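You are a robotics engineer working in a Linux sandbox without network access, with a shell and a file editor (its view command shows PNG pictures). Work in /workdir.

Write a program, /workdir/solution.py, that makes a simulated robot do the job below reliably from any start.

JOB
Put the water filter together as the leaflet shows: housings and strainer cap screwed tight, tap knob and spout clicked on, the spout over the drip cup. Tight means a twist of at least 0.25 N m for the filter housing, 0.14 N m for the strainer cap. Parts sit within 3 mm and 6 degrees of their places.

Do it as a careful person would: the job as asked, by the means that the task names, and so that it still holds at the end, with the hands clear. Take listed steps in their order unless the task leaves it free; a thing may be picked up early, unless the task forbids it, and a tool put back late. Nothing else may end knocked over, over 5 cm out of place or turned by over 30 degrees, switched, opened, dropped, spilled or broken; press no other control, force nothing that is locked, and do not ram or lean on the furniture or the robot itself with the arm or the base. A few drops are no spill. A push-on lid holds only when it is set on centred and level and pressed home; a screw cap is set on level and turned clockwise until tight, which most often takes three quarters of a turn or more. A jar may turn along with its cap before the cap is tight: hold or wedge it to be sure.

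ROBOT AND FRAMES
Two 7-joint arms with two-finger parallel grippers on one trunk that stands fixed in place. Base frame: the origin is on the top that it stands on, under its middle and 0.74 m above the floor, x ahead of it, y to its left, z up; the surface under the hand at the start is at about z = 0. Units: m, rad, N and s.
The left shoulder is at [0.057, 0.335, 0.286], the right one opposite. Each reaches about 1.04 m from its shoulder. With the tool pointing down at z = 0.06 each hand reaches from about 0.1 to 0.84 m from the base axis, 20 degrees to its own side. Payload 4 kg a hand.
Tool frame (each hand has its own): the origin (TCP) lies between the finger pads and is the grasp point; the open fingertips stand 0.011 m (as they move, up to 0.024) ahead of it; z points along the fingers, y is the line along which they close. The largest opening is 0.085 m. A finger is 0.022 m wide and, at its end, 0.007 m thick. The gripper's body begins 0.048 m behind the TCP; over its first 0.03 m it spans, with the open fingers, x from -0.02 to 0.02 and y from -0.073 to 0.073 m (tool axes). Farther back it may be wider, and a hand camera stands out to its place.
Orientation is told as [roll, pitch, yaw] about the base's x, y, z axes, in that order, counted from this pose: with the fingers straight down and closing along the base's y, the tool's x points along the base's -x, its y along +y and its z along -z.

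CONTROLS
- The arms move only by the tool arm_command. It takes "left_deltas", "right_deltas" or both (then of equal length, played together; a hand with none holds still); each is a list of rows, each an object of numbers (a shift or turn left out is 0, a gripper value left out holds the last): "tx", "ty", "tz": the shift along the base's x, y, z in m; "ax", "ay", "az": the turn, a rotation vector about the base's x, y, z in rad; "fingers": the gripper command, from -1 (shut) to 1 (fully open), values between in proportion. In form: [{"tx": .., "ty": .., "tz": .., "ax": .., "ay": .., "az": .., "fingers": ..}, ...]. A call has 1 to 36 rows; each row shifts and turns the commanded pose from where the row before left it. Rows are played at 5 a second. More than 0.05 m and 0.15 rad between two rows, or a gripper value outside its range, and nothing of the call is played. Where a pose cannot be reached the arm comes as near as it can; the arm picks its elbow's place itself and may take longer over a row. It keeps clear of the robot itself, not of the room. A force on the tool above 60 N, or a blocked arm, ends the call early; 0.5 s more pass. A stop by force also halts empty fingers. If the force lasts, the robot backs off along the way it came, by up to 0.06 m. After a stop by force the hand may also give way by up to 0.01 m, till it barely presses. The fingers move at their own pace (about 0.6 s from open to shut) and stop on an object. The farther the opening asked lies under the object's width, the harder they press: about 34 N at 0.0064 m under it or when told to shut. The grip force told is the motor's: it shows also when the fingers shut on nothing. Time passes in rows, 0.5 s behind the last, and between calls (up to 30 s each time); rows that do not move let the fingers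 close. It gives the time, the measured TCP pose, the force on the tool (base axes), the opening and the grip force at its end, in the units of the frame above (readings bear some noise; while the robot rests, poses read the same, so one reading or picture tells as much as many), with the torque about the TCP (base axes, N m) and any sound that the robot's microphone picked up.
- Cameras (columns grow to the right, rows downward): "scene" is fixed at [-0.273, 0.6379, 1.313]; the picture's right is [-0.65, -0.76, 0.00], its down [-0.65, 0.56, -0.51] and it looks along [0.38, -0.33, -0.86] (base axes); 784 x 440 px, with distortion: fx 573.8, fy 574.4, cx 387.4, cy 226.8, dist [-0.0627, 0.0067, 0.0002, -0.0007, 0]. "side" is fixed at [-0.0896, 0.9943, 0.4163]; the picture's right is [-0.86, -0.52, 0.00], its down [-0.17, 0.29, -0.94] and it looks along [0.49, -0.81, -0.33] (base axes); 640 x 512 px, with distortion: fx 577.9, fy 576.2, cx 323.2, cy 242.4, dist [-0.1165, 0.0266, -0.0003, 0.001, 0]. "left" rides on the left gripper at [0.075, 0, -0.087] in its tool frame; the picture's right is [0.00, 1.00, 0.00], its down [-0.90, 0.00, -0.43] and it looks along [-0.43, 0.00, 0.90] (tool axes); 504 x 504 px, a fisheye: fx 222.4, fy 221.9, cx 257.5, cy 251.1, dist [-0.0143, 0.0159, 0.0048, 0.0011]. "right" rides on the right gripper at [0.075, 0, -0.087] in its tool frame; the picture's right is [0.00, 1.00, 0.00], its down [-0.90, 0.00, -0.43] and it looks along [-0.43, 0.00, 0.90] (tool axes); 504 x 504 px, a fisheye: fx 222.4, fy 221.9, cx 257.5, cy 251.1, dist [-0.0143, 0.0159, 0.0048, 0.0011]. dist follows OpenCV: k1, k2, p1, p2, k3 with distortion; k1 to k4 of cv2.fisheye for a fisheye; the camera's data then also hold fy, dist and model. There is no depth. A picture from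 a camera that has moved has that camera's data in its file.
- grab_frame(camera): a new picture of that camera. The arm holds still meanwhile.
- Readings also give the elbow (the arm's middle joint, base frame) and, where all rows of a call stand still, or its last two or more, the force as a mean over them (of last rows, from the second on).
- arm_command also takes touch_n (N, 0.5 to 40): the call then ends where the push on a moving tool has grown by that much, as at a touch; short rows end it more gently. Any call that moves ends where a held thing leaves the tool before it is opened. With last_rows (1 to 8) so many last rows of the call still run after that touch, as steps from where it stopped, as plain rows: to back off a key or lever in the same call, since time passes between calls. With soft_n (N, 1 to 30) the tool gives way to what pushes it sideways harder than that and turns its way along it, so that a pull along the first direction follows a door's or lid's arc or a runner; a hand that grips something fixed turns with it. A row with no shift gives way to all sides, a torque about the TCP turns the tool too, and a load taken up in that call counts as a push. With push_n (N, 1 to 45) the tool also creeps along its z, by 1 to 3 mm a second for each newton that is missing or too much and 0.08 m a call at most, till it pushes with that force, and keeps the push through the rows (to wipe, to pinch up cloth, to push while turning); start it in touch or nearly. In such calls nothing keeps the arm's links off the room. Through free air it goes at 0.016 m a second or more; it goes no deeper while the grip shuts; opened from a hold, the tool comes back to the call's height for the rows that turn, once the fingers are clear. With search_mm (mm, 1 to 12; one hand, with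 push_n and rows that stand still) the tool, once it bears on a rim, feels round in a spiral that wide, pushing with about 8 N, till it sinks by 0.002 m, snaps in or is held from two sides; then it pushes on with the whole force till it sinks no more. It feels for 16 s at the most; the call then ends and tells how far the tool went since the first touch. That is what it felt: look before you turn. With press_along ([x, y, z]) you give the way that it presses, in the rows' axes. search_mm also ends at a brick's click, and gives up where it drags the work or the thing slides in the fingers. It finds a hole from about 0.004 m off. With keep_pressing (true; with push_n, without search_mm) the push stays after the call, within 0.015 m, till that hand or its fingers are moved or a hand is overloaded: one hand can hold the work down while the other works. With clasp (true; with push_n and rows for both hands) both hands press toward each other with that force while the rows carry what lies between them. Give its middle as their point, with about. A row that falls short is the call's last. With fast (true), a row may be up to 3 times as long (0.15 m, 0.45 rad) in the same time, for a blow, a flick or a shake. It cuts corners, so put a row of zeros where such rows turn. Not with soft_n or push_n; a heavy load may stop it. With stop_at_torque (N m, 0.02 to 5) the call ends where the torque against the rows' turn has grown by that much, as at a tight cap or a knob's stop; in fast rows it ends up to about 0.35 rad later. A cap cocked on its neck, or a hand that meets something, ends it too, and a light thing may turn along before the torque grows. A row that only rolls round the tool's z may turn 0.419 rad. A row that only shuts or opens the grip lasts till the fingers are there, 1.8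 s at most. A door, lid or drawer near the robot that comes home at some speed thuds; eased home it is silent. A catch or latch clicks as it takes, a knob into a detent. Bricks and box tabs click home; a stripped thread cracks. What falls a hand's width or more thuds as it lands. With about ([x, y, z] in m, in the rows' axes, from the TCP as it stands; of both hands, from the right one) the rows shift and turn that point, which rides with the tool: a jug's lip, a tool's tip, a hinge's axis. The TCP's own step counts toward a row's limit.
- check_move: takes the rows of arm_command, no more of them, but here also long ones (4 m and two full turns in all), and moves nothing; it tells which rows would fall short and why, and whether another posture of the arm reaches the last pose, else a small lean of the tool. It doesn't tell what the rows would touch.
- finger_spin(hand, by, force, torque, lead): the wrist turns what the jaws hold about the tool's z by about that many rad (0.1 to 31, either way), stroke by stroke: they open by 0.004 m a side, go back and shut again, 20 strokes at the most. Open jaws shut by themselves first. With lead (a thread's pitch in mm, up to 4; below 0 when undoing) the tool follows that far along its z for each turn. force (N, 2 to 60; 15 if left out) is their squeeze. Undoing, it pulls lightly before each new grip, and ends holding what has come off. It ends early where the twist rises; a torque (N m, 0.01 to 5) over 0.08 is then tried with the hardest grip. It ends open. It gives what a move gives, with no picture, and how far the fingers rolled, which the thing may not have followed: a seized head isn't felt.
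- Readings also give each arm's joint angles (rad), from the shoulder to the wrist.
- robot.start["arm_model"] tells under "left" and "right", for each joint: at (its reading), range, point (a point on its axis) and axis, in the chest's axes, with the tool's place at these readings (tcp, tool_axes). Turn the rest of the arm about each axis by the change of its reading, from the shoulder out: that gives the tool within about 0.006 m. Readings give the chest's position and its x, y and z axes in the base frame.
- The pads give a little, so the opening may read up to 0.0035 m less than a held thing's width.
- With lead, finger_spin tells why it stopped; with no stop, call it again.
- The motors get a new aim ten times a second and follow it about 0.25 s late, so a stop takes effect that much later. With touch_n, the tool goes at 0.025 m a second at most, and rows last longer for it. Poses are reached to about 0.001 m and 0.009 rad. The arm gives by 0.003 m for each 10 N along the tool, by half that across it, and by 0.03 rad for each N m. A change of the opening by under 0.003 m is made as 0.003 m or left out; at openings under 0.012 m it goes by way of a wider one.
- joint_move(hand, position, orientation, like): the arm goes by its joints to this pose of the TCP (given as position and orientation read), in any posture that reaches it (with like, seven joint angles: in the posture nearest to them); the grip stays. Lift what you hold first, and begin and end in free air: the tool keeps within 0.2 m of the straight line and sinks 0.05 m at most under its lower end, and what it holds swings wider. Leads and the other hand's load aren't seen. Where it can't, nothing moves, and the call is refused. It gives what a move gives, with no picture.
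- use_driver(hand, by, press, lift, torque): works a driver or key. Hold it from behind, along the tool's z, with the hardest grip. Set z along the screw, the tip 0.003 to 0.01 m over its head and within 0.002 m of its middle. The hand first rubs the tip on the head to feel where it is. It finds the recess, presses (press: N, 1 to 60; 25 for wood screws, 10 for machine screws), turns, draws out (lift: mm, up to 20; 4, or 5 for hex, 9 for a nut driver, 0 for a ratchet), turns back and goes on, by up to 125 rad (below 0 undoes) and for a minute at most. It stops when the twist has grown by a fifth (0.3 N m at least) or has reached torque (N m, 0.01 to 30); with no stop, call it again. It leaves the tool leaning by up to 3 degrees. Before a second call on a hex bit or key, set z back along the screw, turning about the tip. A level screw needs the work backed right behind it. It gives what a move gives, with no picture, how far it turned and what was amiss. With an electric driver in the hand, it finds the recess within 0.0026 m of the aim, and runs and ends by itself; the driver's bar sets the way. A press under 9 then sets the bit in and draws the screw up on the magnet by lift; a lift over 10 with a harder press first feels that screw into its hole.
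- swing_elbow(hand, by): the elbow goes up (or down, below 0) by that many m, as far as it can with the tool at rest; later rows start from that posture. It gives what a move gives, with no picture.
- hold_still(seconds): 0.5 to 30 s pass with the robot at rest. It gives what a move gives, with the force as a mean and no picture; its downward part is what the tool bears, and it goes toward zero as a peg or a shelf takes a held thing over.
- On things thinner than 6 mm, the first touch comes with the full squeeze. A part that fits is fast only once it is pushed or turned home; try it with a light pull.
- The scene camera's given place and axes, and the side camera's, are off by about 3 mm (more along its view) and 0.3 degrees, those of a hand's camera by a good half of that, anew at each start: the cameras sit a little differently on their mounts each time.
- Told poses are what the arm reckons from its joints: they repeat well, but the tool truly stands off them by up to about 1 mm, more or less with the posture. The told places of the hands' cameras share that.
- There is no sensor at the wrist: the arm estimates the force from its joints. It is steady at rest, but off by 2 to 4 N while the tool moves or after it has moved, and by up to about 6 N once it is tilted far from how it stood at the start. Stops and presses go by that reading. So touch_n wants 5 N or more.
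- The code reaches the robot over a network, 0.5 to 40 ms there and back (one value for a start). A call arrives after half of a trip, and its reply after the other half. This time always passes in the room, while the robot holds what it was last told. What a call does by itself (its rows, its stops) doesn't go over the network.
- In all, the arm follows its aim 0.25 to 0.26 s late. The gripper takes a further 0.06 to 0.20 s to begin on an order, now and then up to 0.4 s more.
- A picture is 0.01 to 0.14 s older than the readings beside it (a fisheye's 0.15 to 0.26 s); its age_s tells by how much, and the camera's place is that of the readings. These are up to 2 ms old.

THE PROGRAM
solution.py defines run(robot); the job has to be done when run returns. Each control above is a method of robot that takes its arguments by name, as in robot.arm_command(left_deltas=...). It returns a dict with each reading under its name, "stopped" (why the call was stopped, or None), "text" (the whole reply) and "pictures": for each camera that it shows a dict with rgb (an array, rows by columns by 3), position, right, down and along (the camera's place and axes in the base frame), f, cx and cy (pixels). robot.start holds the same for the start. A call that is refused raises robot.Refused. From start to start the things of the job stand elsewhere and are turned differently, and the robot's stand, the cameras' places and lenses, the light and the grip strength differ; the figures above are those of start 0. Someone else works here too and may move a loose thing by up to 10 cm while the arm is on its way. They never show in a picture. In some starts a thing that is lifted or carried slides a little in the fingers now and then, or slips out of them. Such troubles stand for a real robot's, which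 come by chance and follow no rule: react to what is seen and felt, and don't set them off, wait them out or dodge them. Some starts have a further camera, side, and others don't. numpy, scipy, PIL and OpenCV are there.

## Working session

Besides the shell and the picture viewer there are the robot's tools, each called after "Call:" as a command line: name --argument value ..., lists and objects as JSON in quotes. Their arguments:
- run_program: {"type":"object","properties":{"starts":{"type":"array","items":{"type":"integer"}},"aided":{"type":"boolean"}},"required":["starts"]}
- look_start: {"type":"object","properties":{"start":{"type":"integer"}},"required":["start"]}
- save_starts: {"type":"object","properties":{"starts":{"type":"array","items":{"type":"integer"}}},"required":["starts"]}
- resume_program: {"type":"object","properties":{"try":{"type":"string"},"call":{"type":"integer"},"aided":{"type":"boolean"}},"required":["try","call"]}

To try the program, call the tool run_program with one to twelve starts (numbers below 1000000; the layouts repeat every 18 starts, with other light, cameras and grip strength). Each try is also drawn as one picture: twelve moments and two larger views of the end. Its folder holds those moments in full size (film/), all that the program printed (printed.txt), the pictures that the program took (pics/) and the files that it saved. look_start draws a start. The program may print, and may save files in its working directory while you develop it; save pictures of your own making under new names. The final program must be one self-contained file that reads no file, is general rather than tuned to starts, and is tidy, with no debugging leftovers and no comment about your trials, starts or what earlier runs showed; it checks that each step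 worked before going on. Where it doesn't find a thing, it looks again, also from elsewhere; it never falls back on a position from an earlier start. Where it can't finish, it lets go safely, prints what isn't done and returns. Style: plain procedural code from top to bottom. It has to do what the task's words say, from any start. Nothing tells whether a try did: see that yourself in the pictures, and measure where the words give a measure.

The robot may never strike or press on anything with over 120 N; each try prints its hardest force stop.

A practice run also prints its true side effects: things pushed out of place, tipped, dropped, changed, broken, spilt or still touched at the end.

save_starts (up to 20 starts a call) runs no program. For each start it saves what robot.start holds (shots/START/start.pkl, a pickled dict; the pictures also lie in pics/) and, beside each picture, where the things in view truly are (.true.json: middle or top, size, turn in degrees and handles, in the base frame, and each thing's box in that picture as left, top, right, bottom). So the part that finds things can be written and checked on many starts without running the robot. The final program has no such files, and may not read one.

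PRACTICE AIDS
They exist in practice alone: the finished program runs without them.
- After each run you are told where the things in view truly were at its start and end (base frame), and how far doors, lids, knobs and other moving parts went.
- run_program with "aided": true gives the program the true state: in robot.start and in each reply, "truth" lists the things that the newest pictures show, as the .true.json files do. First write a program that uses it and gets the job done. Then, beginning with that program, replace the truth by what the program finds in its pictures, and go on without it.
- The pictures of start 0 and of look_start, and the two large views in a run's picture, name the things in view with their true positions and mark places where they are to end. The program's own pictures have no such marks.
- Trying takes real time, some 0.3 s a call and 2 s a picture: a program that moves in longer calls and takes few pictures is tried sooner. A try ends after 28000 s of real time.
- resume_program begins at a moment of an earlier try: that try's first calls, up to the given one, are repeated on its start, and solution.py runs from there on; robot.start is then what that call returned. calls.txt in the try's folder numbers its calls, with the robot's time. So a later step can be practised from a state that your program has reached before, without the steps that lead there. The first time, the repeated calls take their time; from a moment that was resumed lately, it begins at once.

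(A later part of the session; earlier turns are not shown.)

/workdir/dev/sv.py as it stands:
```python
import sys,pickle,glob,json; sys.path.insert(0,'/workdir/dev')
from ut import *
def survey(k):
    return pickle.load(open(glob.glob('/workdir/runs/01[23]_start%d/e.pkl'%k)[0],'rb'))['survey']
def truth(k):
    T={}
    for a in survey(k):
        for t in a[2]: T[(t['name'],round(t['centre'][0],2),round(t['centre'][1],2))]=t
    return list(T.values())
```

```bash
cd /workdir && cat src/j_job.py
```

```text
# ---------------------------------------------------------------- handling parts

def holds(hand, thing):
    return width(hand) > thing['across'] - .004


def rise(hand):
    line(hand, raised(tool(hand), max(0, HIGH + .024 - tool(hand)[2, 3])))


def withdraw(hand):
    """Draws the open hand back along its fingers and up."""
    T = tool(hand)
    feel(hand, backed(T, .02), force=12)
    line(hand, backed(T, NEAR))
    line(hand, over(T))


def sink(hand, height):
    """Lowers the tool gently until it bears, at most to this height."""
    feel(hand, raised(tool(hand), height - tool(hand)[2, 3]), .002, 6, .006)


def press(hand, force, **options):
    """Presses straight down, and tells whether a click was heard."""
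    play(hand, [{}] * 6, push_n=force, press_along=[0, 0, -1], **options)
    return any(sound in str(W['now'].get('heard')) for sound in ('snap', 'click'))


def approach(thing, hand, T, opening=None):
    """Brings the fingers to a part, looking at it on the way; False if that has to be planned anew."""
    calibrate_hand(hand)
    grip, start = np.linalg.inv(thing['pose']) @ T, thing['pose']
    if not travel(hand, over(T)):
        W['failed'].append((hand, T))
        return False
    W['hand'] = hand
    play(hand, fingers(opening or KINDS[thing['kind']]['opening']))
    for back in (NEAR, 0)[int(apart(over(T), backed(T, NEAR)) < .04):]:
        gone = follow_parts(look(hand), thing)
        T = thing['pose'] @ grip
        changed = thing['pose'][:3, 2] @ start[:3, 2] < .99 or apart(thing['pose'], start) > .015
        if gone or changed or rate(hand, thing, T, .04, opening) > 9:
            rise(hand)
            if gone:
                W['gone'].append(gone)
                find_again(gone, hand)
            return False
        if back == 0:
            line(hand, backed(T, NEAR), .005)
        if feel(hand, backed(T, back)) > .0025:
            W['failed'].append((hand, T))
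            withdraw(hand)
            return False
    return True


def drag(thing):
    """Draws a part out of a tight spot, with the shut fingertips on top of it; False if there is no way to."""
    plan = plan_drag(thing)
    if plan is None:
        return False
    hand, T, way = plan
    if approach(thing, hand, T, .001):
        sink(hand, tool(hand)[2, 3] - .012)
        play(hand, rows_of(way, 0 * Z, .004), push_n=6, press_along=[0, 0, -1])
        feel(hand, raised(tool(hand), .02), force=12)
        withdraw(hand)
        find_again(thing, hand)
    return True


def pick(thing, hand, T, across):
    """Grips a part and lifts it to the height of travel."""
    nominal = np.linalg.inv(T) @ thing['pose']
    if not approach(thing, hand, T):
        return False
    thing['across'], thing['taken from'], T = across, thing['pose'], tool(hand)
    play(hand, fingers(across - .01))
    if holds(hand, thing) and width(hand) < across + .004:
        thing['held'] = np.linalg.inv(T) @ thing['pose']
        thing['held'][1, 3] = nominal[1, 3]
        if feel(hand, raised(T, .025), force=12) < .003 or not holds(hand, thing):
            line(hand, raised(T, lift_of(thing['kind'], thing['pose'])), .02)
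            thing.pop('askew', None)
            return True
        line(hand, T, .005)
        del thing['held']
        if thing['kind'] in CLICKS and any(stands_at(thing, seat) for kind, _, seat in STEPS if kind == thing['kind']):
            thing['fast'] = True
    W['failed'].append((hand, T))
    play(hand, fingers(KINDS[thing['kind']]['opening']))
    withdraw(hand)
    return False


def aim(thing, goal, near):
    """The tool's pose that brings the held part to the goal, turned as little as may be from the pose near."""
    options = goal @ turns_of(thing['kind'], 180) @ np.linalg.inv(thing['held'])
    return options[(options[:, :3, :3] * near[:3, :3]).sum((1, 2)).argmax()]


def line_up(thing, hand, goal, seat):
    """Carries the held part to just over its goal, or its seat if it has one, and gives the tool's pose for it there, or None."""
    for attempt in range(3):
        goal = goal if seat is None else on_base(seat)
        (cost,), (T,) = rate_site(hand, thing, goal, np.linalg.inv(thing['held'])[None])
        lift = lift_of(thing['kind'], goal)
        if cost == np.inf or not holds(hand, thing):
            return None
        if not travel(hand, raised(T, lift)):
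            W['failed'].append((hand, T))
            continue
        for height, lower in ((lift, .028), (.028, .012)):
            view = look(hand)
            if not holds(hand, thing):
                return None
            follow_load(thing, hand, view)
            if seat is not None and not follow_base(view, goal[:3, 3], .25 if attempt else .42):
                line(hand, raised(T, lift))
                find_base_again(hand)
                break
            goal = goal if seat is None else on_base(seat)
            before, T = T, aim(thing, goal, T)
            if apart(T, before) > .004 and rate(hand, thing, T, lift) == np.inf:
                line(hand, raised(before, lift))
                break
            line(hand, raised(T, height), .005)
            if lower < .02:
                return T
            if feel(hand, raised(T, lower)) > .003:
                line(hand, raised(T, lift))
                break
    return None


def set_down(hand, T, beyond, search):
    """Lowers the held part from just over T until it bears, feeling for its hole if told to; whether it went all the way."""
    height = T[2, 3]
    if feel(hand, raised(T, .006), .004) < .002:
        feel(hand, raised(T, -beyond), .002, 6, beyond + .002)
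    if search and tool(hand)[2, 3] > height + .003:
        press(hand, 9, search_mm=5)
        sink(hand, height - beyond)
    return tool(hand)[2, 3] < height + .003


def click_home(hand):
    """Presses the held part on, and tells whether it clicked or at least withstands a light pull."""
    return any(press(hand, force) for force in (24, 32)) or feel(hand, raised(tool(hand), .008), .001, 8) > .004


def put(thing, hand, goal, seat=None):
    """Sets the held part down, on its way or on its seat, and lets go; False if it is still held or was lost."""
    kind, drop, clicks = thing['kind'], 0, seat is not None and thing['kind'] in CLICKS
    if seat is not None:
        drop = LET_GO.get(kind, 0)
    elif kind == 'spout' and goal[2, 2] > .99 and covers(W['base'], goal[:3, 3]):
        seat, drop = pose((*SPOUT_SOCKET, .0375), on_base(np.eye(4))[:3, :3].T @ goal[:3, :3]), .003
    for _ in range(3):
        T = line_up(thing, hand, goal, None if seat is None else raised(seat, drop))
        if T is None:
            break
        down = set_down(hand, T, .012 if kind == 'ring' else 0 if drop else .004, seat is not None and kind != 'ring')
        if down and holds(hand, thing) and (not clicks or click_home(hand)):
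            thing['pose'] = goal if seat is None else on_base(seat)
            if clicks:
                thing['fast'] = True
            del thing['held']
            play(hand, fingers(KINDS[kind]['opening']))
            withdraw(hand)
            return True
        feel(hand, raised(tool(hand), .03), force=15)
        line(hand, raised(T, lift_of(kind, goal)))
    return False


def put_aside(thing, hand):
    """Gets rid of a part that could not be fitted in the grip that it has; if it fell, everything is sought anew."""
    spots = [spot for lying in (False, True) for spot in free_spots(thing, lying, 3)] if holds(hand, thing) else []
    if any(holds(hand, thing) and put(thing, hand, spot) for spot in spots + [thing['taken from']]):
        return
    let_go(hand)
    survey(look_around(hand, tool(hand)[:3, 3]))


def let_go(hand):
    """Lowers what the hand still holds until it rests on something, and leaves it there."""
    thing = load()
    if thing and holds(hand, thing):
        feel(hand, raised(tool(hand), .02 - tool(hand)[2, 3]), force=6)
        play(hand, fingers(KINDS[thing['kind']]['opening']))
        withdraw(hand)
    forget([thing])
    rise(hand)


def fetch(kind, seat):
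    """Brings a part of this kind to its seat or one stage nearer to it; False if no way to is seen."""
    parts = [thing for thing in loose_parts() if thing['kind'] == kind]
    plans = [(thing, plan_move(thing, on_base(seat))) for thing in parts]
    plans = [(plan[0], thing, *plan[1:]) for thing, plan in plans if plan]
    if not plans:
        return any(drag(thing) for thing in parts)
    _, thing, hand, T, across, spot = min(plans, key=lambda plan: plan[0])
    where = (on_base(seat), seat) if spot is None else (spot,)
    if pick(thing, hand, T, across) and not put(thing, hand, *where):
        put_aside(thing, hand)
    return True


# ---------------------------------------------------------------- making parts fast

def come_over(thing, grip, opening, strokes):
    """Brings an open hand upright over a part on the base, and gives the hand, its pose at the part and its stroke, or None."""
    for attempt in range(3):
        plan = plan_twist(thing, grip, opening, strokes)
        if plan is None:
            break
        hand, T, stroke = plan
        calibrate_hand(hand)
        if not travel(hand, over(T)):
            W['failed'].append((hand, T))
            continue
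        W['hand'] = hand
        play(hand, fingers(opening))
        view = look(hand)
        if not follow_base(view, thing['pose'][:3, 3], .25 if attempt else .42):
            find_base_again(hand)
            continue
        seen = dict(thing)
        if thing['kind'] in THREADS and fit(seen, [view], (.002, .002, .0005, .003, .003, .003), screens(thing)) < .3:
            break
        T[:2, 3] = seen['pose'][:2, 3]
        line(hand, over(T), .005)
        return hand, T, stroke
    return None


def press_ring(ring):
    """Pushes a ring down around its socket, with a fingertip on either side and again across; whether it lies flat."""
    plan = come_over(ring, backed(pose(.0025 * Z, DOWN), tip(.049)), .049, [90])
    if plan is None:
        return False
    hand, start, stroke = plan
    short = []
    for T in (start, pose(start[:3, 3], spin(Z, -stroke) @ start[:3, :3])):
        line(hand, raised(T, .03))
        short.append(feel(hand, T, .003, 10))
        line(hand, raised(T, .03))
    rise(hand)
    return max(short) < .003


def height_of_top(hand, about):
    """Feels with the shut fingertips how high the top of the part under the hand is."""
    play(hand, fingers(0))
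    feel(hand, raised(tool(hand), about + .01 + tip(0) - tool(hand)[2, 3]))
    sink(hand, about - .004 + tip(0))
    height = tool(hand)[2, 3] - tip(0)
    withdraw(hand)
    return height


def screw(thing):
    """Turns a housing or the cap clockwise, stroke by stroke, and tells whether it is tight."""
    spec, (pitch, tight), turns = KINDS[thing['kind']], THREADS[thing['kind']], thing.get('turns', 0)
    across, home = 2 * spec['radius'], raised(thing['seat'], -pitch * (TURNS - turns))
    grip = backed(pose((spec['half'] - .018 - pitch * (TURNS - turns)) * Z, DOWN), tip(across))
    plan = come_over(thing, grip, spec['opening'], (160, 125, 90, 60, 40))
    if plan is None:
        return False
    hand, T, stroke = plan
    going, stops, told = feel(hand, raised(T, pitch * (TURNS - turns))) < .003, 0, tool(hand)
    while going and stops < 2 and turns < TURNS + 1.5:
        start = raised(T, pitch * max(0, TURNS - turns))
        line(hand, start, told=told)
        play(hand, fingers(across - .008))
        before, going = tool(hand), abs(width(hand) - across) < .004
        if going:
            sinking = -pitch * np.clip(TURNS - turns, 0, stroke / 2 / np.pi) * Z
            free = play(hand, rows_of(sinking, -stroke * Z, .01), stop_at_torque=tight)
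            told = pose(start[:3, 3] + sinking, spin(Z, -stroke) @ start[:3, :3]) if free else tool(hand)
            gained = -turn_between(before[:3, :3], tool(hand)[:3, :3])[2]
            turns, stops = turns + gained / 2 / np.pi, 0 if free else 1 if gained > .6 else stops + 1
            if gained > 1:
                # The part has swung the hand about the thread's true axis: the next stroke is centred on that.
                R = spin(Z, -gained)[:2, :2]
                T[:2, 3] = np.linalg.solve(np.eye(2) - R, tool(hand)[:2, 3] - R @ before[:2, 3])
        play(hand, fingers(spec['opening']))
    withdraw(hand)
    done = stops >= 2 and abs(turns - TURNS) < .5
    if going and not done:
        # The turns do not add up, so the part's height has to tell how far down its thread it is.
        top = on_base(home)[2, 3] + spec['half']
        left = np.clip((height_of_top(hand, top) - top) / pitch, 0, TURNS)
        done, turns = left < 1, TURNS - left
    thing['turns'] = TURNS if done else min(turns, TURNS)
    thing['seat'] = raised(home, pitch * (TURNS - thing['turns']))
    return done


def finish(thing, step):
    """Presses or screws down a part that stands on its seat, and counts the step as done once it is seen to be."""
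    kind, _, seat = STEPS[step]
    thing.setdefault('seat', seat)
    move_base(W['base']['pose'])
    if kind in THREADS and screw(thing):
        thing['fast'] = True
    done = 'fast' in thing or (press_ring(thing) if kind == 'ring' else kind not in THREADS)
    move_base(W['base']['pose'])
    view = look(W['hand'])
    if not follow_base(view, thing['pose'][:3, 3], .33):
        find_base_again(W['hand'])
    if 'fast' not in thing and not sits(thing, [view]):
        find_again(thing, W['hand'])
    elif done:
        thing['step'] = step


# ---------------------------------------------------------------- the job

def steps_left():
    return sorted(set(range(len(STEPS))) - {thing.get('step') for thing in W['things']})


def advance(step):
    """Does the next thing that a step of the leaflet needs; False if nothing could be tried."""
    kind, _, seat = STEPS[step]
    for thing in things_of(kind):
        upright = thing['pose'][2, 2] > 0 or 'either_way' in KINDS[kind]
        if stands_at(thing, seat) and upright and (kind not in CLICKS or 'fast' in thing):
            finish(thing, step)
            return True
    return fetch(kind, seat)


def assemble():
    """Works through the leaflet, always at the first step that is not done, and looks the filter over at the end."""
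    effort, step = np.zeros(len(STEPS)), None
    while steps_left() and effort.max() < 20:
        if step != steps_left()[0]:
            step, W['failed'] = steps_left()[0], []
        effort[step] += 1
        if not advance(step):
            effort[step] += 5
            survey()
        if not steps_left():
            check_seats(look_around(W['hand'], on_base(pose((*CUP_RING, 0)))[:3, 3]))


def run(robot):
    W.clear()
    W.update(robot=robot, now=robot.start, things=[], gone=[], failed=[], hand='left', calibrated=set(),
             mount={hand: np.eye(4) for hand in HANDS}, table=np.array([(-.1, -.6), (.66, .42)]))
    load_arms(robot.start)
    try:
        for hand in HANDS:
            play(hand, fingers(0) + rows_of(max(0, .33 - tool(hand)[2, 3]) * Z, 0 * Z, .03))
        survey()
        if 'base' in W:
            assemble()
    except robot.Refused as refusal:
        print('The robot refused a move:', refusal)
        let_go(W['hand'])
    for hand in HANDS:
        park(hand)
    left = [STEPS[step][1] for step in steps_left()]
    print('Not fitted: ' + ', '.join(left) if left else 'The water filter is put together.')
```

```bash
cd /workdir && cat dev/z_debug.py dev/off.py dev/build.sh; ps aux | grep python | head
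```

```text
# ================================================================ development only
import os, pickle, re, resource, time, traceback
np.set_printoptions(precision=1, suppress=True, linewidth=200)
_START = int(re.search(r'start(\d+)', os.getcwd()).group(1)) if 'start' in os.getcwd() else -1
_LOG = open('log.txt', 'w')
_D = dict(depth=0, truth=[], n=0, looks=[])
_NAME = {'sealing ring': 'ring', 'filter housing': 'housing', 'mesh strainer': 'strainer', 'strainer cap': 'cap', 'tap knob': 'knob',
         'drip cup': 'cup', 'water filter base': 'base', 'water filter leaflet': 'leaflet'}


def _log(*a):
    _LOG.write('%6.1f %s%s\n' % (W['now']['time'], ' ' * _D['depth'], ' '.join(str(x) for x in a)))
    _LOG.flush()


def _centre(thing):
    T = thing['pose']
    if thing['kind'] == 'base':
        return carry(T, [(0, 0, .029)])[0]
    if thing['kind'] == 'spout':
        return carry(T, [(-.037, 0, .068)])[0]
    return T[:3, 3]


def _err(thing):
    c = _centre(thing)
    same = [t for t in _D['truth'] if _NAME.get(t['name'], t['name']) == thing['kind']]
    tilt = np.degrees(np.arccos(np.clip(abs(thing['pose'][2, 2]), 0, 1)))
    if not same:
        return '%s@%s tilt %.0f' % (thing['kind'][:4], c * 1000, tilt)
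    t = min(same, key=lambda t: np.linalg.norm(c - t['centre']))
    s = '%s@%s err %s tilt %.1f/%s' % (thing['kind'][:4], np.round(c * 1000), (c - t['centre']) * 1000, tilt, t['tilt'])
    if thing['kind'] == 'base':
        s += ' yaw %.1f/%s' % (np.degrees(np.arctan2(thing['pose'][1, 0], thing['pose'][0, 0])), t['yaw'])
    return s


def _short(x):
    if isinstance(x, dict) and 'kind' in x:
        return x['kind'][:4]
    if isinstance(x, dict):
        return 'view'
    if isinstance(x, np.ndarray) and x.shape == (4, 4):
        return '<%s %.0fdeg>' % (np.round(x[:3, 3] * 1000, 1), np.degrees(np.arccos(min(1, abs(x[2, 2])))))
    if isinstance(x, (tuple, list)):
        return '(' + ','.join(_short(y) for y in x[:6]) + ')'
    if isinstance(x, (float, np.floating)):
        return '%.4g' % x
    return str(x)


def _wrap(name, after=None, enter=True):
    inner = globals()[name]

    def outer(*a, **k):
        if enter:
            _log('>' + name, *[_short(x) for x in a])
        _D['depth'] += 1
        t0 = time.process_time()
        try:
            r = inner(*a, **k)
        finally:
            _D['depth'] -= 1
        if name == 'find_parts' and not a[2]:
            return r
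        _log('<' + name, _short(r), after(r, *a) if after else '', '[cpu %.1f]' % (time.process_time() - t0) if time.process_time() - t0 > 1 else '')
        return r
    globals()[name] = outer


_call = call


def call(control, **arguments):
    _D['n'] += 1
    if W['now']['time'] > _ONLY.get('limit', 2000):
        raise TimeoutError('sim time limit')
    try:
        r = _call(control, **arguments)
    except Exception as e:
        _log('#%d' % _D['n'], control, 'REFUSED', e)
        raise
    hand = arguments.get('hand') or ('left' if 'left_deltas' in arguments else 'right')
    now = W['now']
    if control != 'hold_still':
        rows = arguments.get(hand + '_deltas', [])
        extra = {k: v for k, v in arguments.items() if k not in ('hand', 'position', 'orientation', 'like', hand + '_deltas')}
        tot = np.array([sum(row.get(k, 0) for row in rows) for k in ('tx', 'ty', 'tz', 'ax', 'ay', 'az')]) * (1000, 1000, 1000, 57.3, 57.3, 57.3)
        _log('#%d' % _D['n'], control[:5], hand[0], '%dx%s' % (len(rows), tot) if rows else '', extra or '', '->', np.array(now[hand + '_position']) * 1000,
             'F', np.array(now[hand + '_ft_force']), 'Tz %.2f' % now[hand + '_torque'][2], 'w %.1f' % (1000 * width(hand)),
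             'STOP: ' + str(now['stopped']) if now['stopped'] else '', 'HEARD ' + str(now['heard']) if 'heard' in now else '')
    return r


def look(hand):
    call('hold_still', seconds=.5)
    reply = W['robot'].grab_frame(camera=hand)
    _D['n'] += 1
    _D['truth'] = reply.get('truth', [])
    picture = reply['pictures'][hand]
    view = make_view(picture, hand, W['now'])
    view['n'] = len(_D['looks'])
    _log('#%d' % _D['n'], 'LOOK', view['n'], hand[0])
    _D['looks'].append(0)
    state = {k: v for k, v in W.items() if k not in ('robot', 'now')}
    os.makedirs('looks', exist_ok=True)
    pickle.dump((dict(picture, rgb=cv2.imencode('.png', picture['rgb'], [cv2.IMWRITE_PNG_COMPRESSION, 1])[1]), hand,
                 {k: v for k, v in W['now'].items() if k not in ('truth', 'pictures', 'text')}, state, _D['truth']),
                open('looks/%03d.pkl' % view['n'], 'wb'))
    return view


_fit = fit


def fit(*a, **k):
    _D['match'] = _fit(*a, **k)
    return _D['match']


def _things(r, *a):
    return '\n' + '\n'.join('          %s m%.2f' % (_err(t), t.get('match', 0)) for t in W['things'] if t['kind'] != 'rails') + '\n table %s' % (W['table'].ravel() * 1000)


_wrap('survey', _things)
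_wrap('follow_base', lambda r, *a: _err(W['base']) + ' m%.2f' % _D['match'], False)
_wrap('follow_parts', lambda r, view, t: _err(t) + ' m%.2f' % t.get('match', 0), False)
_wrap('follow_load', lambda r, t, *a: _err(t) + ' m%.2f' % _D['match'], False)
_wrap('sits', lambda r, t, *a: _err(t) + ' m%.2f' % _D['match'], False)
_wrap('calibrate_hand', lambda r, h: '%s %s %s' % (h in W['calibrated'], W['mount'][h][:3, 3] * 1000, turn_between(np.eye(3), W['mount'][h][:3, :3]) * 1000))
_wrap('plan_move', None, False)
_wrap('route', None, False)
_wrap('plan_drag', None, False)
_wrap('find_parts', lambda r, *a: ' | '.join(_err(t) + ' m%.2f' % t.get('match', 0) for t in r), False)
_wrap('screw', lambda r, t: 'turns %s' % t.get('turns'))
for _name in ('advance', 'finish', 'drag', 'pick', 'put', 'put_aside', 'set_down', 'find_again', 'find_base_again', 'press_ring', 'check_seats', 'height_of_top', 'click_home', 'let_go'):
    _wrap(_name)

_run = run


def run(robot):
    if _START in _ONLY:
        _left = steps_left
        globals()['steps_left'] = lambda: [step for step in _left() if step in _ONLY[_START]]
    try:
        _run(robot)
    except Exception:
        _log(traceback.format_exc())
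        print(traceback.format_exc()[-600:])
    print('sim %.0f s, cpu %.0f s, %d MB, %d calls' % (W['now']['time'], time.process_time(), resource.getrusage(resource.RUSAGE_SELF).ru_maxrss / 1024, _D['n']))
import sys,pickle,time; sys.path.insert(0,'/workdir/dev')
from sv import survey as load_survey, truth, save, grid
import glob
for f in sorted(glob.glob('/workdir/src/[a-y]_*.py')): exec(compile(open(f).read(),f,'exec'))
NAME={'sealing ring':'ring','filter housing':'housing','mesh strainer':'strainer','strainer cap':'cap','tap knob':'knob','drip cup':'cup','water filter base':'base','water filter leaflet':'leaflet','cartridge tray':'tray','spout tray':'tray'}
def true_pose(t):
    kind=NAME.get(t['name'],t['name']); c=np.array(t['centre']); y=np.radians(t['yaw'])
    if kind=='base': T=pose((*c[:2],0),spin(Z,y))
    elif kind=='tray': T=pose((*c[:2],0),spin(Z,y+np.pi/2))
    elif kind=='leaflet': T=pose((*c[:2],0),spin(Z,y+np.pi/2))@pose((-.0965,0,0))
    elif kind=='spout': T=pose((*c[:2],.004),spin(Z,y+np.pi/2))@pose((.040,0,0),spin(Y,-.035))
    elif t['tilt']>60: T=pose(c,spin(Z,y)@spin(Y,np.pi/2))
    else: T=pose(c)
    return dict(kind=kind,pose=T)
def setup(k):
    W.clear(); load_arms(pickle.load(open('/workdir/shots/%d/start.pkl'%k,'rb'))); W['mount']={h:np.eye(4) for h in HANDS}
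def views_of(k):
    return [make_view(p,HANDS[i//6],r) for i,(p,r,_) in enumerate(load_survey(k))]
def rgb_of(v,dim=True):
    im=v['image'][...,:3].astype(float); m=1-v['image'][...,3:]/255
    if dim: im=im*(1-.5*m)+m*np.array([60,0,60])
    return np.clip(im,0,255).astype(np.uint8)
def overlay(v,things,zoom=2,at=None,size=60,others=(),dim=True):
    im=rgb_of(v,dim); o=np.zeros(2)
    if at is not None:
        c=project(v,np.array(at,float)); o=np.round(c)-size; im=cv2.warpAffine(im,np.array([[1,0,-o[0]],[0,1,-o[1]]],float),(2*size,2*size))
    im=cv2.resize(im,None,fx=zoom,fy=zoom,interpolation=cv2.INTER_CUBIC)
    for t in things:
        P,out,px,off,cl=edges(t,v,2,others)
        for uv,c in zip((project(v,P)-o+.5)*zoom-.5,cl):
            cv2.circle(im,(int(uv[0]*16),int(uv[1]*16)),16,(255,255,0) if c>.4 else (255,0,255),-1,16,4)
    return im

def load_look(run,n,restore=True):
    pic,hand,rd,state,tr=pickle.load(open('/workdir/runs/%s/looks/%03d.pkl'%(run,n),'rb'))
    pic['rgb']=cv2.imdecode(pic['rgb'],1)
    if restore: W.clear(); W.update(state); W['now']=rd
    v=make_view(pic,hand,rd); v['truth']=tr; v['now']=rd; v['state']=state; return v
def n_looks(run): return len(glob.glob('/workdir/runs/%s/looks/*.pkl'%run))
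#!/bin/bash
# build.sh            -> clean solution.py ;  build.sh '{start:[steps]}' -> with the debug tail
cd /workdir
python - "$@" <<'PY'
import glob,sys
s='\n\n\n'.join(open(f).read().strip('\n') for f in sorted(glob.glob('src/[a-y]_*.py')))+'\n'
if len(sys.argv)>1: s+='\n_ONLY = '+sys.argv[1]+'\n'+open('dev/z_debug.py').read()
open('solution.py','w').write(s); compile(s,'solution.py','exec'); print(s.count('\n'),'lines')
PY
agent     7747  0.0  0.0   4320  2632 ?        S    14:38   0:00 grep python
```

```bash
cd /workdir && cat dev/lg.sh; cat dev/t35.py; cat dev/t34.py; ls runs | tail -30; cat dev/drops.py
```

```text
#!/bin/bash
# lg.sh RUN [from] [to] : compact log
grep -v "joint .*Tz [-0-9.]* w [-0-9.]*  $\|<route (\|LOOK" runs/$1/log.txt | awk -v a=${2:-0} -v b=${3:-99999} '/^ *[0-9]+\.[0-9] /{t=$1} t>=a && t<=b' | sed 's/ 1x\[0. 0. 0. 0. 0. 0.\]/ grip/; s/STOP: stopped in row \([0-9]*\) ([a-z]* hand): /STOP\1 /; s/the force on the tool changed.*/touch/; s/the torque grew.*/torque/; s/  */ /g; s/arm_c //' | cut -c1-${W:-190}
__name__='x'; exec(open('/workdir/dev/off.py').read())
np.set_printoptions(precision=2,suppress=True,linewidth=200)
flip=pose(R=spin(X,np.pi)); ims=[]
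for run,n,T in pickle.load(open('/tmp/housings.pkl','rb')):
    v=load_look(run,n); h=min(things_of('housing'),key=lambda t:apart(t['pose'],T)); others=screens(h); r=[]; O=[]
    for P in (T,T@flip):
        o=dict(kind='housing',pose=P); r.append(fit(o,[v],LYING if abs(T[2,2])<.5 else STANDING,others,(7,5,3,2,2))); O.append(o)
    s=''; T=O[0]['pose']
    for end in (1,-1):
        face=carry(T,np.array([.004,.009,.0185,.025])[:,None,None]*(spin(Z,circle(12))@X)+end*.053*Z); cam=eye(v)[:3,3]; c,clear=sample(v,face); f=end*T[:3,2]@unit(cam-face[0,0])
        if f>.15: s+=' %s f%.2f %s'%('closed' if end>0 else 'OPEN',f,np.log(np.median(c[:3,:,0],1)/np.median(c[3,:,0])))
    print(run[1:3]+run[9:],n,'up%.0f'%T[2,2],'%.2f/%.2f%s'%(*r,'!!!' if r[1]>r[0]-.05 else ''),s)
    if r[1]>r[0]-.05 or r[0]<.45: ims+=[overlay(v,[o],2,T[:3,3],80,others) for o in O]
save('/workdir/dev/a.png',grid(ims,6))
# housing flip evidence on all close looks
__name__='x'; exec(open('/workdir/dev/off.py').read())
import re
np.set_printoptions(precision=2,suppress=True,linewidth=200)
D=[]
for run in sorted(r.split('/')[-1] for r in glob.glob('/workdir/runs/0[12][19]_start*')):
    if not n_looks(run): continue
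    L=open('/workdir/runs/%s/log.txt'%run).read(); first=[t for n in range(12) for t in pickle.load(open('/workdir/runs/%s/looks/%03d.pkl'%(run,n),'rb'))[4] if t['name']=='filter housing']
    for m in re.finditer(r'LOOK (\d+) .\n.*<follow_parts None hous@\[(.*?)\]',L):
        n=int(m.group(1)); tr=pickle.load(open('/workdir/runs/%s/looks/%03d.pkl'%(run,n),'rb'))[4]; p=np.array(m.group(2).split(),float)/1000
        t=[u for u in tr if u['name']=='filter housing' and np.linalg.norm(p-u['centre'])<.01]
        if not t: continue
        t=t[0]
        if t['tilt']<10: T=pose(t['centre'])
        elif t['tilt']>170: T=pose(t['centre'],spin(X,np.pi))
        elif any(u['centre']==t['centre'] and u['yaw']==t['yaw'] for u in first): T=true_pose(t)['pose']
        else: continue
        D.append((run,n,T))
pickle.dump(D,open('/tmp/housings.pkl','wb')); print(len(D))
018_start0
018_start12
018_start3
018_start5
019_start0
019_start12
019_start15
019_start2
019_start5
019_start8
020_start0
020_start1
020_start10
020_start11
020_start13
020_start14
020_start3
020_start4
020_start5
020_start6
020_start7
020_start9
021_start0
021_start1
021_start12
021_start2
021_start3
021_start4
021_start8
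021_start9
# drops.py RUN... : what was held when a loss was noticed, and the true state in the next survey
import sys,re,pickle,glob,numpy as np
for run in sys.argv[1:]:
    L=open('/workdir/runs/%s/log.txt'%run).read().split('\n')
    for i,l in enumerate(L):
        if '>put_aside' in l:
            kind=l.split()[2]
            j=max(k for k in range(i) if '>pick' in L[k])
            stop=[x for x in L[j:i] if 'left the tool' in x]
            seen={}
            for x in L[i:i+70]:
                m=re.search(r'LOOK (\d+)',x)
                if m:
                    for t in pickle.load(open('/workdir/runs/%s/looks/%03d.pkl'%(run,int(m.group(1))),'rb'))[4]:
                        if kind in t['name'] and (kind!='stra' or 'cap' not in t['name']): seen[tuple(t['centre'])]=(t['tilt'],t['yaw'])
                if '<put_aside' in x: break
            print(run,l.split()[0],kind,'picked at',re.search(r'<\[[^>]*>',L[j]).group(0),'| lost',[(s.split()[0],re.search(r'-> \[[^\]]*\]',s).group(0)) for s in stop],'| now',seen)
```

```bash
cd /workdir && grep -n "advance\|<put\|<pick\|put_aside\|STOP: the held" runs/021_start1/log.txt | grep -v "<advance" | cut -c1-110 | head -80
```

```text
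76:  81.0 >advance 0
108: 162.0  <pick True  
130: 183.0  <put True  
132: 183.0 >advance 0
156: 202.7 >advance 1
187: 252.7  <pick True  
209: 272.6  <put True  
211: 272.6 >advance 1
235: 291.6 >advance 2
250: 308.7  <pick False  
252: 308.7 >advance 2
270: 326.7  <pick True  
293: 350.0  <put True  
295: 350.0 >advance 2
319: 367.6 >advance 3
336: 386.1  <pick True  
357: 403.8  <put True  
359: 403.8 >advance 3
366: 404.8 >advance 4
383: 423.0  <pick True  
443: 519.0  <put False  
444: 519.0  >put_aside carb right
465: 540.3   <put True  
466: 540.3  <put_aside None  
468: 540.3 >advance 4
483: 553.7  <pick True  
523: 617.5  <put True  
525: 617.5 >advance 4
532: 618.5 >advance 5
551: 637.9  <pick True  
573: 659.2  <put True  
575: 659.2 >advance 5
582: 660.2 >advance 6
604: 689.2  <pick True  
626: 717.5  <put True  
628: 717.5 >advance 6
681: 817.0 >advance 7
700: 842.9  <pick True  
719: 865.5  <put True  
721: 865.5 >advance 7
741: 894.8  <pick True  
763: 916.3  <put True  
765: 916.3 >advance 7
818:1021.9 >advance 8
838:1052.9  <pick True  
861:1077.3  <put True  
863:1077.3 >advance 8
916:1179.7 >advance 9
928:1194.4  <pick False  
930:1194.4 >advance 9
948:1218.4  <pick True  
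969:1246.0  <put True  
971:1246.0 >advance 9
993:1274.2  <pick True  
1015:1293.5  <put True  
1017:1293.5 >advance 9
1024:1294.5 >advance 10
1043:1315.0  <pick True  
1064:1331.6  <put True  
1066:1331.6 >advance 10
1138:1460.8 >advance 11
1157:1485.2  <pick True  
1182:1507.1  <put True  
1184:1507.1 >advance 11
1190:1508.1 >advance 12
1208:1529.2  <pick True  
1229:1547.5  <put True  
1231:1547.5 >advance 12
1238:1548.5 >advance 13
1254:1564.1  <pick True  
1278:1585.0  <put True  
1280:1585.0 >advance 13
```

```bash
cd /workdir && W=170 dev/lg.sh 021_start1 404 618
```

```text
 404.8 <follow_base True base@[350. 68. 30.] err [0.4 0.6 1.5] tilt 0.2/0 yaw -91.6/-92.0 m0.85 
 404.8 <sits True sedi@[388. 187. 85.] err [-0.3 0.8 0.5] tilt 0.2/0 m0.65 
 404.8 <finish None 
 404.8 <advance True 
 404.8 >advance 4
 404.8 <plan_move (0.8002,right,<[ 289.3 -383.4 103.8] 10deg>,0.034,None) 
 404.8 >pick carb right <[ 289.3 -383.4 103.8] 10deg> 0.034
 404.8 >calibrate_hand right
 404.8 <calibrate_hand None True [0. 0. 0.] [0. 0. 0.] 
 413.1 #224 r grip -> [ 297.4 -384.9 173.4] F [0.5 0.5 1.2] Tz 0.17 w 45.2 
 414.1 <follow_parts None carb@[ 285. -382. 51.] err [ 0.2 -0.4 -0.6] tilt 0.0/0 m0.87 
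 415.7 #227 r 5x[ -0.5 0.4 -20.4 -0.1 -0. 0.2] -> [ 297.4 -384.6 152.9] F [0.1 1.4 1.4] Tz 0.18 w 45.2 
 418.2 #228 r 10x[ -9.1 1.6 -49.1 -0.1 -0.1 -0.2] {'touch_n': 7} -> [ 288.4 -382.2 104. ] F [0. 0.2 2.3] Tz 0.24 w 45.2 
 419.4 #229 r grip -> [ 288.4 -382.2 104. ] F [ 0.2 -0.1 2.7] Tz 0.25 w 33.7 
 421.1 #230 r 6x[ 0. 0. 25. 0.1 -0. 0.1] {'touch_n': 12} -> [ 288.3 -382.2 129.6] F [-0.5 0.5 -0.3] Tz 0.02 w 33.7 
 423.0 #231 r 7x[ 0.1 0. 120.5 0. 0. 0.1] -> [ 288.1 -382.4 250.7] F [ 0.3 0.4 -0.8] Tz 0.06 w 33.7 
 423.0 <pick True 
 423.0 >put carb right <[385.5 106.9 84.8] 0deg> <[-40. 34. 83.5] 0deg>
 429.1 <follow_load None carb@[386. 108. 198.] err [0.3 0.5 0.1] tilt 0.7/0 m0.83 
 429.1 <follow_base True base@[350. 67. 29.] err [-0.5 0.2 -0.1] tilt 0.0/0 yaw -91.4/-92.0 m0.83 
 429.9 #236 r 1x[-2. -1.8 -2. 0.6 -0.3 0.3] -> [385.2 107.3 248.7] F [1.3 0.2 1.2] Tz 0.03 w 33.7 
 434.0 #237 r 18x[ 0.3 0.4 -85.3 0.1 -0.5 -0.1] {'touch_n': 7} -> [385.4 107.3 163.9] F [-1.5 -0.2 0. ] Tz 0.26 w 33.7 
 435.1 <follow_load None carb@[388. 110. 114.] err [2.8 4.8 3.1] tilt 3.1/1 m0.60 
 435.1 <follow_base True base@[349. 67. 29.] err [-0.7 -0.3 -0.4] tilt 0.0/0 yaw -91.5/-92.0 m0.81 
 435.8 #240 r 1x[-1.5 -2.1 -2.8 -2.1 2.3 -0.2] -> [384.4 105.6 160.8] F [-0.9 0.9 0.6] Tz 0.15 w 33.7 
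 435.8 >set_down right <[384. 105.2 133.1] 12deg> 0.004 True
 437.3 #241 r 6x[ -0.4 -0.4 -21.7 -0.1 -0.2 -0.2] {'touch_n': 7} -> [383.9 105.8 153.4] F [-0.1 1.2 2.5] Tz 0.14 w 33.7 STOP5 touch
 438.5 #242 r 4x[ 0.1 -0.6 -14.3 0.4 -0.1 0.2] {'touch_n': 7} -> [384.2 105.7 153.1] F [0. 0.1 2.5] Tz 0.05 w 33.7 STOP3 touch
 455.6 #243 r 6x[0. 0. 0. 0. 0. 0.] {'push_n': 9, 'press_along': [0, 0, -1], 'search_mm': 5} -> [383.3 101.3 150. ] F [1.8 0.5 7.9] Tz 0.13 w 33.1 
 456.9 #244 r 11x[ 0. 0. -20.9 0. 0. 0. ] {'touch_n': 6} -> [382. 101.6 150. ] F [0.6 1.4 1. ] Tz 0.08 w 33.1 STOP4 touch
 456.9 <set_down False 
 458.6 #245 r 6x[ 0. 0. 30. 0. 0. 0.] {'touch_n': 15} -> [380.5 100.5 180.1] F [0.6 1.1 0.4] Tz 0.07 w 33.1 
 459.9 #246 r 3x[ 3.5 4.7 65.6 -0.3 0.1 -1.4] -> [384.8 105.2 245.5] F [-0.7 0.9 0.7] Tz -0.04 w 33.1 
 461.7 <follow_load None carb@[382. 102. 200.] err [0.9 1.3 0.7] tilt 3.5/2 m0.81 
 461.7 <follow_base True base@[349. 67. 29.] err [-0.7 -0.1 -0.3] tilt 0.0/0 yaw -91.4/-92.0 m0.83 
 462.5 #250 r 1x[ 0.4 1.6 -1.9 2.6 -2.3 0.2] -> [384.2 107.1 245.2] F [1.1 0.5 0.9] Tz -0.02 w 33.1 
 466.7 #251 r 18x[ 0.5 -0.4 -86.3 -0.1 0.1 -0.4] {'touch_n': 7} -> [384.5 107. 159.1] F [0. 0.7 1.8] Tz 0.22 w 33.1 
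 467.7 <follow_load None carb@[387. 110. 114.] err [3.4 4.8 3.8] tilt 3.3/1 m0.61 
 467.7 <follow_base True base@[349. 67. 29.] err [-0.8 -0.4 -0.3] tilt 0.0/0 yaw -91.5/-92.0 m0.79 
 468.5 #254 r 1x[-1.4 -2.1 -2.4 -2.5 2.2 0.1] -> [382.8 104.4 157.3] F [0.5 1.4 1.4] Tz 0.20 w 33.1 
 468.5 >set_down right <[383. 104.8 128.8] 12deg> 0.004 True
 469.9 #255 r 6x[ 0.2 0.4 -22.5 -0.1 -0. 0.2] {'touch_n': 7} -> [383.6 105. 149.9] F [ 0.5 -0.3 1.9] Tz -0.05 w 33.1 STOP5 touch
 471.1 #256 r 4x[ -0.6 -0.2 -15.1 0. 0.1 0.2] {'touch_n': 7} -> [383.3 105. 149.9] F [-0.5 0. 1.8] Tz 0.15 w 33.1 STOP3 touch
 488.2 #257 r 6x[0. 0. 0. 0. 0. 0.] {'push_n': 9, 'press_along': [0, 0, -1], 'search_mm': 5} -> [378.3 109.2 148.5] F [ 0.7 -1.5 9.5] Tz 0.17 w 32.8 
 489.4 #258 r 12x[ 0. 0. -23.7 0. 0. 0. ] {'touch_n': 6} -> [377.8 109.2 148.6] F [1.3 0.9 2. ] Tz 0.13 w 32.8 STOP4 touch
 489.4 <set_down False 
 491.2 #259 r 6x[ 0. 0. 30. 0. 0. 0.] {'touch_n': 15} -> [376.7 109.9 178.9] F [0.8 0.5 0.4] Tz -0.15 w 32.8 
 492.3 #260 r 3x[ 6.3 -5.1 62.6 0. 0.1 -0.1] -> [383.3 104. 240.7] F [ 0. 0.8 -0.2] Tz 0.15 w 32.8 
 494.1 <follow_load None carb@[382. 104. 198.] err [0.7 1.7 1.8] tilt 2.6/1 m0.76 
 494.1 <follow_base True base@[349. 67. 29.] err [-0.8 0.2 -0.5] tilt 0.0/0 yaw -91.4/-92.0 m0.86 
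 494.9 #264 r 1x[ 1.1 1.1 -0.5 2. -1.7 0. ] -> [384.4 105.6 243.2] F [-0.2 1.2 0.3] Tz 0.04 w 32.8 
 499.0 #265 r 18x[ -0.3 0.5 -86.7 -0.1 -0.3 -0.1] {'touch_n': 7} -> [384. 106.4 156.2] F [0.1 0.4 2.1] Tz 0.07 w 32.8 
 500.1 <follow_load None carb@[387. 110. 113.] err [4.3 4.8 3.7] tilt 3.6/2 m0.62 
 500.1 <follow_base True base@[349. 67. 29.] err [-0.7 -0.2 -0.5] tilt 0.0/0 yaw -91.6/-92.0 m0.79 
 500.9 #268 r 1x[-1.2 -1.8 -1.4 -2.7 2.3 -0.1] -> [383.3 104.5 155.3] F [0.6 1.3 2. ] Tz 0.12 w 32.8 
 500.9 >set_down right <[382.8 104.4 126.7] 13deg> 0.004 True
 502.3 #269 r 6x[ -0.5 -0.1 -22.6 0.2 0.2 -0.1] {'touch_n': 7} -> [383. 104.4 148.2] F [-0.9 1.4 2.9] Tz 0.40 w 32.8 STOP5 touch
 503.4 #270 r 4x[ -0.2 -0. -15.5 0.3 0.2 -0.2] {'touch_n': 7} -> [382.9 104.5 148.1] F [0.8 0.5 2.6] Tz 0.21 w 32.8 STOP3 touch
 514.9 #271 r 6x[0. 0. 0. 0. 0. 0.] {'push_n': 9, 'press_along': [0, 0, -1], 'search_mm': 5} -> [380.8 100. 131.4] F [0. 0.1 2.5] Tz 0.06 w 32.4 STOP6 it sank and bears a
 516.1 #272 r 5x[ 0. 0. -8.7 0. 0. 0. ] {'touch_n': 6} -> [380.8 100. 131.4] F [-0.4 -0.2 2.6] Tz 0.01 w 32.4 STOP4 touch
 516.1 <set_down False 
 517.9 #273 r 6x[ 0. 0. 30. 0. 0. 0.] {'touch_n': 15} -> [380.3 99.8 161.3] F [0. 0.9 0.1] Tz 0.04 w 32.4 
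 519.0 #274 r 3x[ 2.5 4.6 78.1 -1.2 0.4 0.5] -> [382.2 104. 239.7] F [1.1 0.3 0.6] Tz -0.08 w 32.4 
 519.0 <put False 
 519.0 >put_aside carb right
 519.0 >put carb right <[120. 75. 47.5] 0deg>
 523.6 <follow_load None carb@[120. 77. 198.] err [-0.2 3.7 3.1] tilt 3.2/6 m0.68 
 524.4 #279 r 1x[ 0.6 0.8 -0.4 -3.2 0.6 -0. ] -> [119.9 73.3 241.2] F [0.9 0.2 1.6] Tz 0.09 w 32.4 
 529.9 #280 r 25x[ -0.1 -0. -122.3 -0.1 -0.2 -0.1] {'touch_n': 7} -> [120. 73.9 118. ] F [0.6 1.2 1.8] Tz 0.20 w 32.4 
 531.0 <follow_load None carb@[120. 75. 74.] err [0.3 3. 2.4] tilt 0.5/3 m0.73 
 531.8 #283 r 1x[ 0. 0.3 1.1 -0.4 0.4 -0.1] -> [120. 73.9 119.1] F [1.1 1.1 0.2] Tz 0.04 w 32.4 
 531.8 >set_down right <[120. 74.3 91.5] 16deg> 0.004 False
 533.5 #284 r 6x[ 0. 0.4 -21.6 0.3 0. -0.1] {'touch_n': 7} -> [120.1 74.5 98. ] F [0.3 0.4 0.9] Tz 0.16 w 32.4 
 535.0 #285 r 6x[ -0.1 -0.2 -10.5 -0.1 -0.1 -0. ] {'touch_n': 6} -> [119.8 74.2 94.1] F [-0.1 1.4 2.4] Tz 0.12 w 32.4 STOP5 touch
 536.3 #286 r 4x[ 0.2 0.1 -6.6 -0.1 -0.1 -0. ] {'touch_n': 6} -> [119.9 74.5 94. ] F [0.1 0.9 2.2] Tz -0.04 w 32.4 STOP4 touch
 536.3 <set_down True 
 537.2 #287 r grip -> [119.9 74.4 93.9] F [0. 1. 2.1] Tz -0.04 w 44.8 
 538.5 #288 r 4x[ 0.9 5.5 19.2 0. 0. 0. ] {'touch_n': 12} -> [120.6 80.2 114.1] F [-0.2 0. 1.5] Tz 0.07 w 44.8 
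 539.4 #289 r 1x[ 1.5 7.8 27.9 -0.1 0. 0. ] -> [122.3 87.8 141.8] F [0.4 1.4 0.1] Tz -0.10 w 44.8 
 540.3 #290 r 2x[-0.2 0.2 31.3 0.2 0.1 0.4] -> [122.3 88.4 172.3] F [0.5 1.9 1.2] Tz -0.04 w 44.8 
 540.3 <put True 
 540.3 <put_aside None 
 540.3 <advance True [cpu 1.4]
 540.3 >advance 4
 540.3 <plan_move (0.01512,right,<[120. 75. 100.2] 0deg>,0.034,None) 
 540.3 >pick carb right <[120. 75. 100.2] 0deg> 0.034
 540.3 >calibrate_hand right
 540.3 <calibrate_hand None True [0. 0. 0.] [0. 0. 0.] 
 543.8 #292 r grip -> [120.1 74.6 174.5] F [0.5 1.2 0.6] Tz -0.09 w 44.8 
 544.8 <follow_parts None carb@[120. 74. 48.] err [-0.4 -0.1 -0.5] tilt 0.0/0 m0.86 
 546.4 #295 r 5x[ -0.5 -0.6 -24.2 0.1 -0.1 -0.1] -> [119.9 74.6 150. ] F [0.2 1.1 1.1] Tz 0.11 w 44.8 
 548.9 #296 r 10x[ -0.3 -0.7 -49.8 0.1 -0.1 -0.1] {'touch_n': 7} -> [119.6 73. 99.7] F [ 0. -0.4 1.8] Tz 0.08 w 44.8 
 550.0 #297 r grip -> [119.5 73. 99.6] F [-0.1 -0.3 1.9] Tz 0.08 w 32.8 
 551.8 #298 r 6x[ 0.1 0. 25.1 -0. -0.1 -0. ] {'touch_n': 12} -> [119.3 73. 125.4] F [-0.4 0.1 0.1] Tz -0.05 w 32.8 
 553.7 #299 r 7x[ 0.3 0. 124.3 0. 0. 0. ] -> [119.6 73.1 250.2] F [0.6 0.7 0.2] Tz -0.04 w 32.8 
 553.7 <pick True 
 553.7 >put carb right <[384.4 105.9 83. ] 0deg> <[-40. 34. 83.5] 0deg>
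 556.7 <follow_load None carb@[384. 107. 198.] err [0.2 0.7 0.2] tilt 0.4/0 m0.68 
 556.7 <follow_base True base@[349. 67. 29.] err [-0.6 0.4 -0.4] tilt 0.0/0 yaw -91.4/-92.0 m0.80 
 557.7 #303 r 1x[ 0. -0.5 -0.6 0.4 -0.2 -0.1] -> [383.7 105.1 249.7] F [-0.4 0.3 0.9] Tz 0.12 w 32.8 
 561.8 #304 r 18x[ -0.1 -0.1 -86.9 -0.1 0.2 0.3] {'touch_n': 7} -> [383.5 104.7 162.7] F [-0.8 0.6 1. ] Tz 0.16 w 32.8 
 562.8 <follow_load None carb@[386. 110. 114.] err [1.1 4.6 2.5] tilt 2.7/1 m0.67 
 562.8 <follow_base True base@[349. 67. 29.] err [-0.6 -0.5 -0.3] tilt 0.0/0 yaw -91.5/-92.0 m0.78 
 563.8 #307 r 1x[-0.5 -2. -2.1 -2.3 1.4 -0.4] -> [383.2 102.6 160.4] F [-0.1 0.5 0.7] Tz 0.02 w 32.8 
 563.8 >set_down right <[383. 102.7 132.7] 2deg> 0.004 True
 565.3 #308 r 6x[ -0.2 0.1 -21.7 0.2 -0.3 0.1] {'touch_n': 7} -> [383. 102.5 153.3] F [0.3 0.5 2.2] Tz 0.18 w 32.8 STOP5 touch
 566.4 #309 r 4x[ 0. 0.2 -14.6 0.3 -0.4 0.1] {'touch_n': 7} -> [383.6 103.4 153.1] F [1. 0.5 1.8] Tz 0.10 w 32.8 STOP3 touch
 583.5 #310 r 6x[0. 0. 0. 0. 0. 0.] {'push_n': 9, 'press_along': [0, 0, -1], 'search_mm': 5} -> [379.3 100.5 151.7] F [ 2.4 -1.4 8.3] Tz 0.12 w 32.8 
 584.9 #311 r 12x[ 0. 0. -23. 0. 0. 0.] {'touch_n': 6} -> [378.4 100.9 151.4] F [ 0.5 -0.2 1.8] Tz 0.03 w 32.8 STOP4 touch
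 584.9 <set_down False 
 586.6 #312 r 6x[ 0. 0. 30. 0. 0. 0.] {'touch_n': 15} -> [377.5 100.6 181.4] F [ 0.6 1.5 -0.3] Tz -0.01 w 32.8 
 587.7 #313 r 3x[ 5.5 2.1 65.8 0.1 0.2 -0.9] -> [382.9 102.2 247.2] F [0.5 1.4 0.6] Tz 0.19 w 32.8 
 588.8 <follow_load None carb@[382. 102. 198.] err [0.4 1.3 1.4] tilt 2.9/2 m0.74 
 588.8 <follow_base True base@[349. 67. 29.] err [-0.5 0.1 -0.3] tilt 0.0/0 yaw -91.5/-92.0 m0.80 
 589.5 #316 r 1x[ 0.6 1.9 -1. 2.3 -1.7 -0.3] -> [382.7 104.5 246.1] F [ 0.6 -1.5 0.3] Tz 0.11 w 32.8 
 593.7 #317 r 18x[ 0.7 -0.1 -86.4 0. 0.3 0.1] {'touch_n': 7} -> [383.5 104.5 159.5] F [-0.5 0.5 1.1] Tz 0.34 w 32.8 
 594.7 <follow_load None carb@[386. 109. 113.] err [1.2 4.4 3.3] tilt 2.6/1 m0.67 
 594.7 <follow_base True base@[349. 67. 29.] err [-0.7 -0.4 -0.3] tilt 0.1/0 yaw -91.5/-92.0 m0.79 
 595.5 #320 r 1x[-0.7 -2. -1.9 -2.2 1.5 0.1] -> [382.5 102.1 158.1] F [0.4 1.5 0.5] Tz 0.06 w 32.8 
 595.5 >set_down right <[382.8 102.6 130.1] 2deg> 0.004 True
 596.9 #321 r 6x[ 0.3 0.5 -22. -0.3 -0.3 0.1] {'touch_n': 7} -> [383.3 103. 151.1] F [-0.4 1. 1.6] Tz 0.18 w 32.8 STOP4 touch
 598.0 #322 r 4x[ -0.5 -0.4 -15. -0.3 -0.3 0.1] {'touch_n': 7} -> [383.1 103.5 151. ] F [0.5 1.1 2.8] Tz 0.10 w 32.8 STOP3 touch
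 612.2 #323 r 6x[0. 0. 0. 0. 0. 0.] {'push_n': 9, 'press_along': [0, 0, -1], 'search_mm': 5} -> [385.5 108.1 132.4] F [-0.4 0.1 2.3] Tz 0.27 w 32.4 STOP6 it sank and bear
 613.6 #324 r 4x[ 0. 0. -6.3 0. 0. 0. ] {'touch_n': 6} -> [385.7 108.4 132.4] F [-0.6 0.3 2.6] Tz 0.26 w 32.4 STOP4 touch
 613.6 <set_down True 
 614.5 #325 r grip -> [385.6 108.4 132.3] F [-0.5 0.6 1.9] Tz 0.26 w 44.8 
 615.8 #326 r 4x[ 0.3 0.7 20. 0. 0. 0. ] {'touch_n': 12} -> [386.3 108.7 152.3] F [ 0.1 -0.3 0. ] Tz -0.04 w 44.8 
 616.7 #327 r 2x[-0.1 1.4 30. 0. 0. 0. ] -> [386.2 110.5 182.7] F [-0.5 1.1 1.8] Tz 0.13 w 44.8 
 617.5 #328 r 1x[ 0. -0.4 -0.4 -0. 0. -0. ] -> [386.2 110.3 182.3] F [-0.4 1. 2. ] Tz 0.12 w 44.8 
 617.5 <put True 
 617.5 <advance True [cpu 1.2]
 617.5 >advance 4
 617.5 >finish carb 4
```

```bash
cd /workdir && cat dev/ov.py; grep -n "LOOK" runs/021_start1/log.txt | awk '$2>428 && $2<437'; cat dev/t25.py
```

```text
# ov.py RUN:n[:zoom:u:v] ... : crops of looks
__name__='x'; exec(open('/workdir/dev/off.py').read())
ims=[]
for a in sys.argv[1:]:
    a=a.split(':'); v=load_look(a[0],int(a[1])); z,u0,v0=[float(x) for x in a[2:]+['2','257','230'][len(a)-2:]]
    im=rgb_of(v,False); im=cv2.warpAffine(im,np.array([[z,0,200-z*u0],[0,z,200-z*v0]]),(400,400),flags=cv2.INTER_CUBIC); cv2.putText(im,a[0][4:]+':'+a[1],(2,14),0,.5,(255,255,0)); ims.append(im)
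save('/workdir/dev/a.png',grid(ims,min(4,len(ims))))
388: 429.1   #235 LOOK 42 r
393: 435.1   #239 LOOK 43 r
__name__='x'; exec(open('/workdir/dev/off.py').read())
import re
np.set_printoptions(precision=1,suppress=True,linewidth=200)
KIND=sys.argv[1]
_fit=fit; M=[]
def fit(*a,**k):
    M.append(_fit(*a,**k)); return M[-1]
for run in sys.argv[2:]:
    L=open('/workdir/runs/%s/log.txt'%run).read()
    for m in re.finditer(r'LOOK (\d+) (.)\n.*<follow_load None %s@'%KIND,L):
        n=int(m.group(1)); s='%s %3d'%(run[4:],n)
        for shiny in (0,1):
            v=load_look(run,n); h=load(); M.clear()
            if shiny: KINDS[h['kind']]['shiny']=True
            T0=tool(v['hand'])@h['held']
            follow_load(h,v['hand'],v); KINDS[h['kind']].pop('shiny',None)
            same=[t for t in v['truth'] if NAME.get(t['name'],t['name'])==h['kind']]
            if not same: continue
            t=min(same,key=lambda t:np.linalg.norm(h['pose'][:3,3]-t['centre']))
            if not shiny: s+=' sight %.2f prior %s %.1f/%d'%(abs(unit(eye(v)[:3,3]-T0[:3,3])@T0[:3,2]),(T0[:3,3]-t['centre'])*1000,np.degrees(np.arccos(min(1,abs(T0[2,2])))),t['tilt'])
            s+=' | %s %.1f m%.2f'%((h['pose'][:3,3]-t['centre'])*1000,np.degrees(np.arccos(min(1,abs(h['pose'][2,2])))),max(M))
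        print(s)
```

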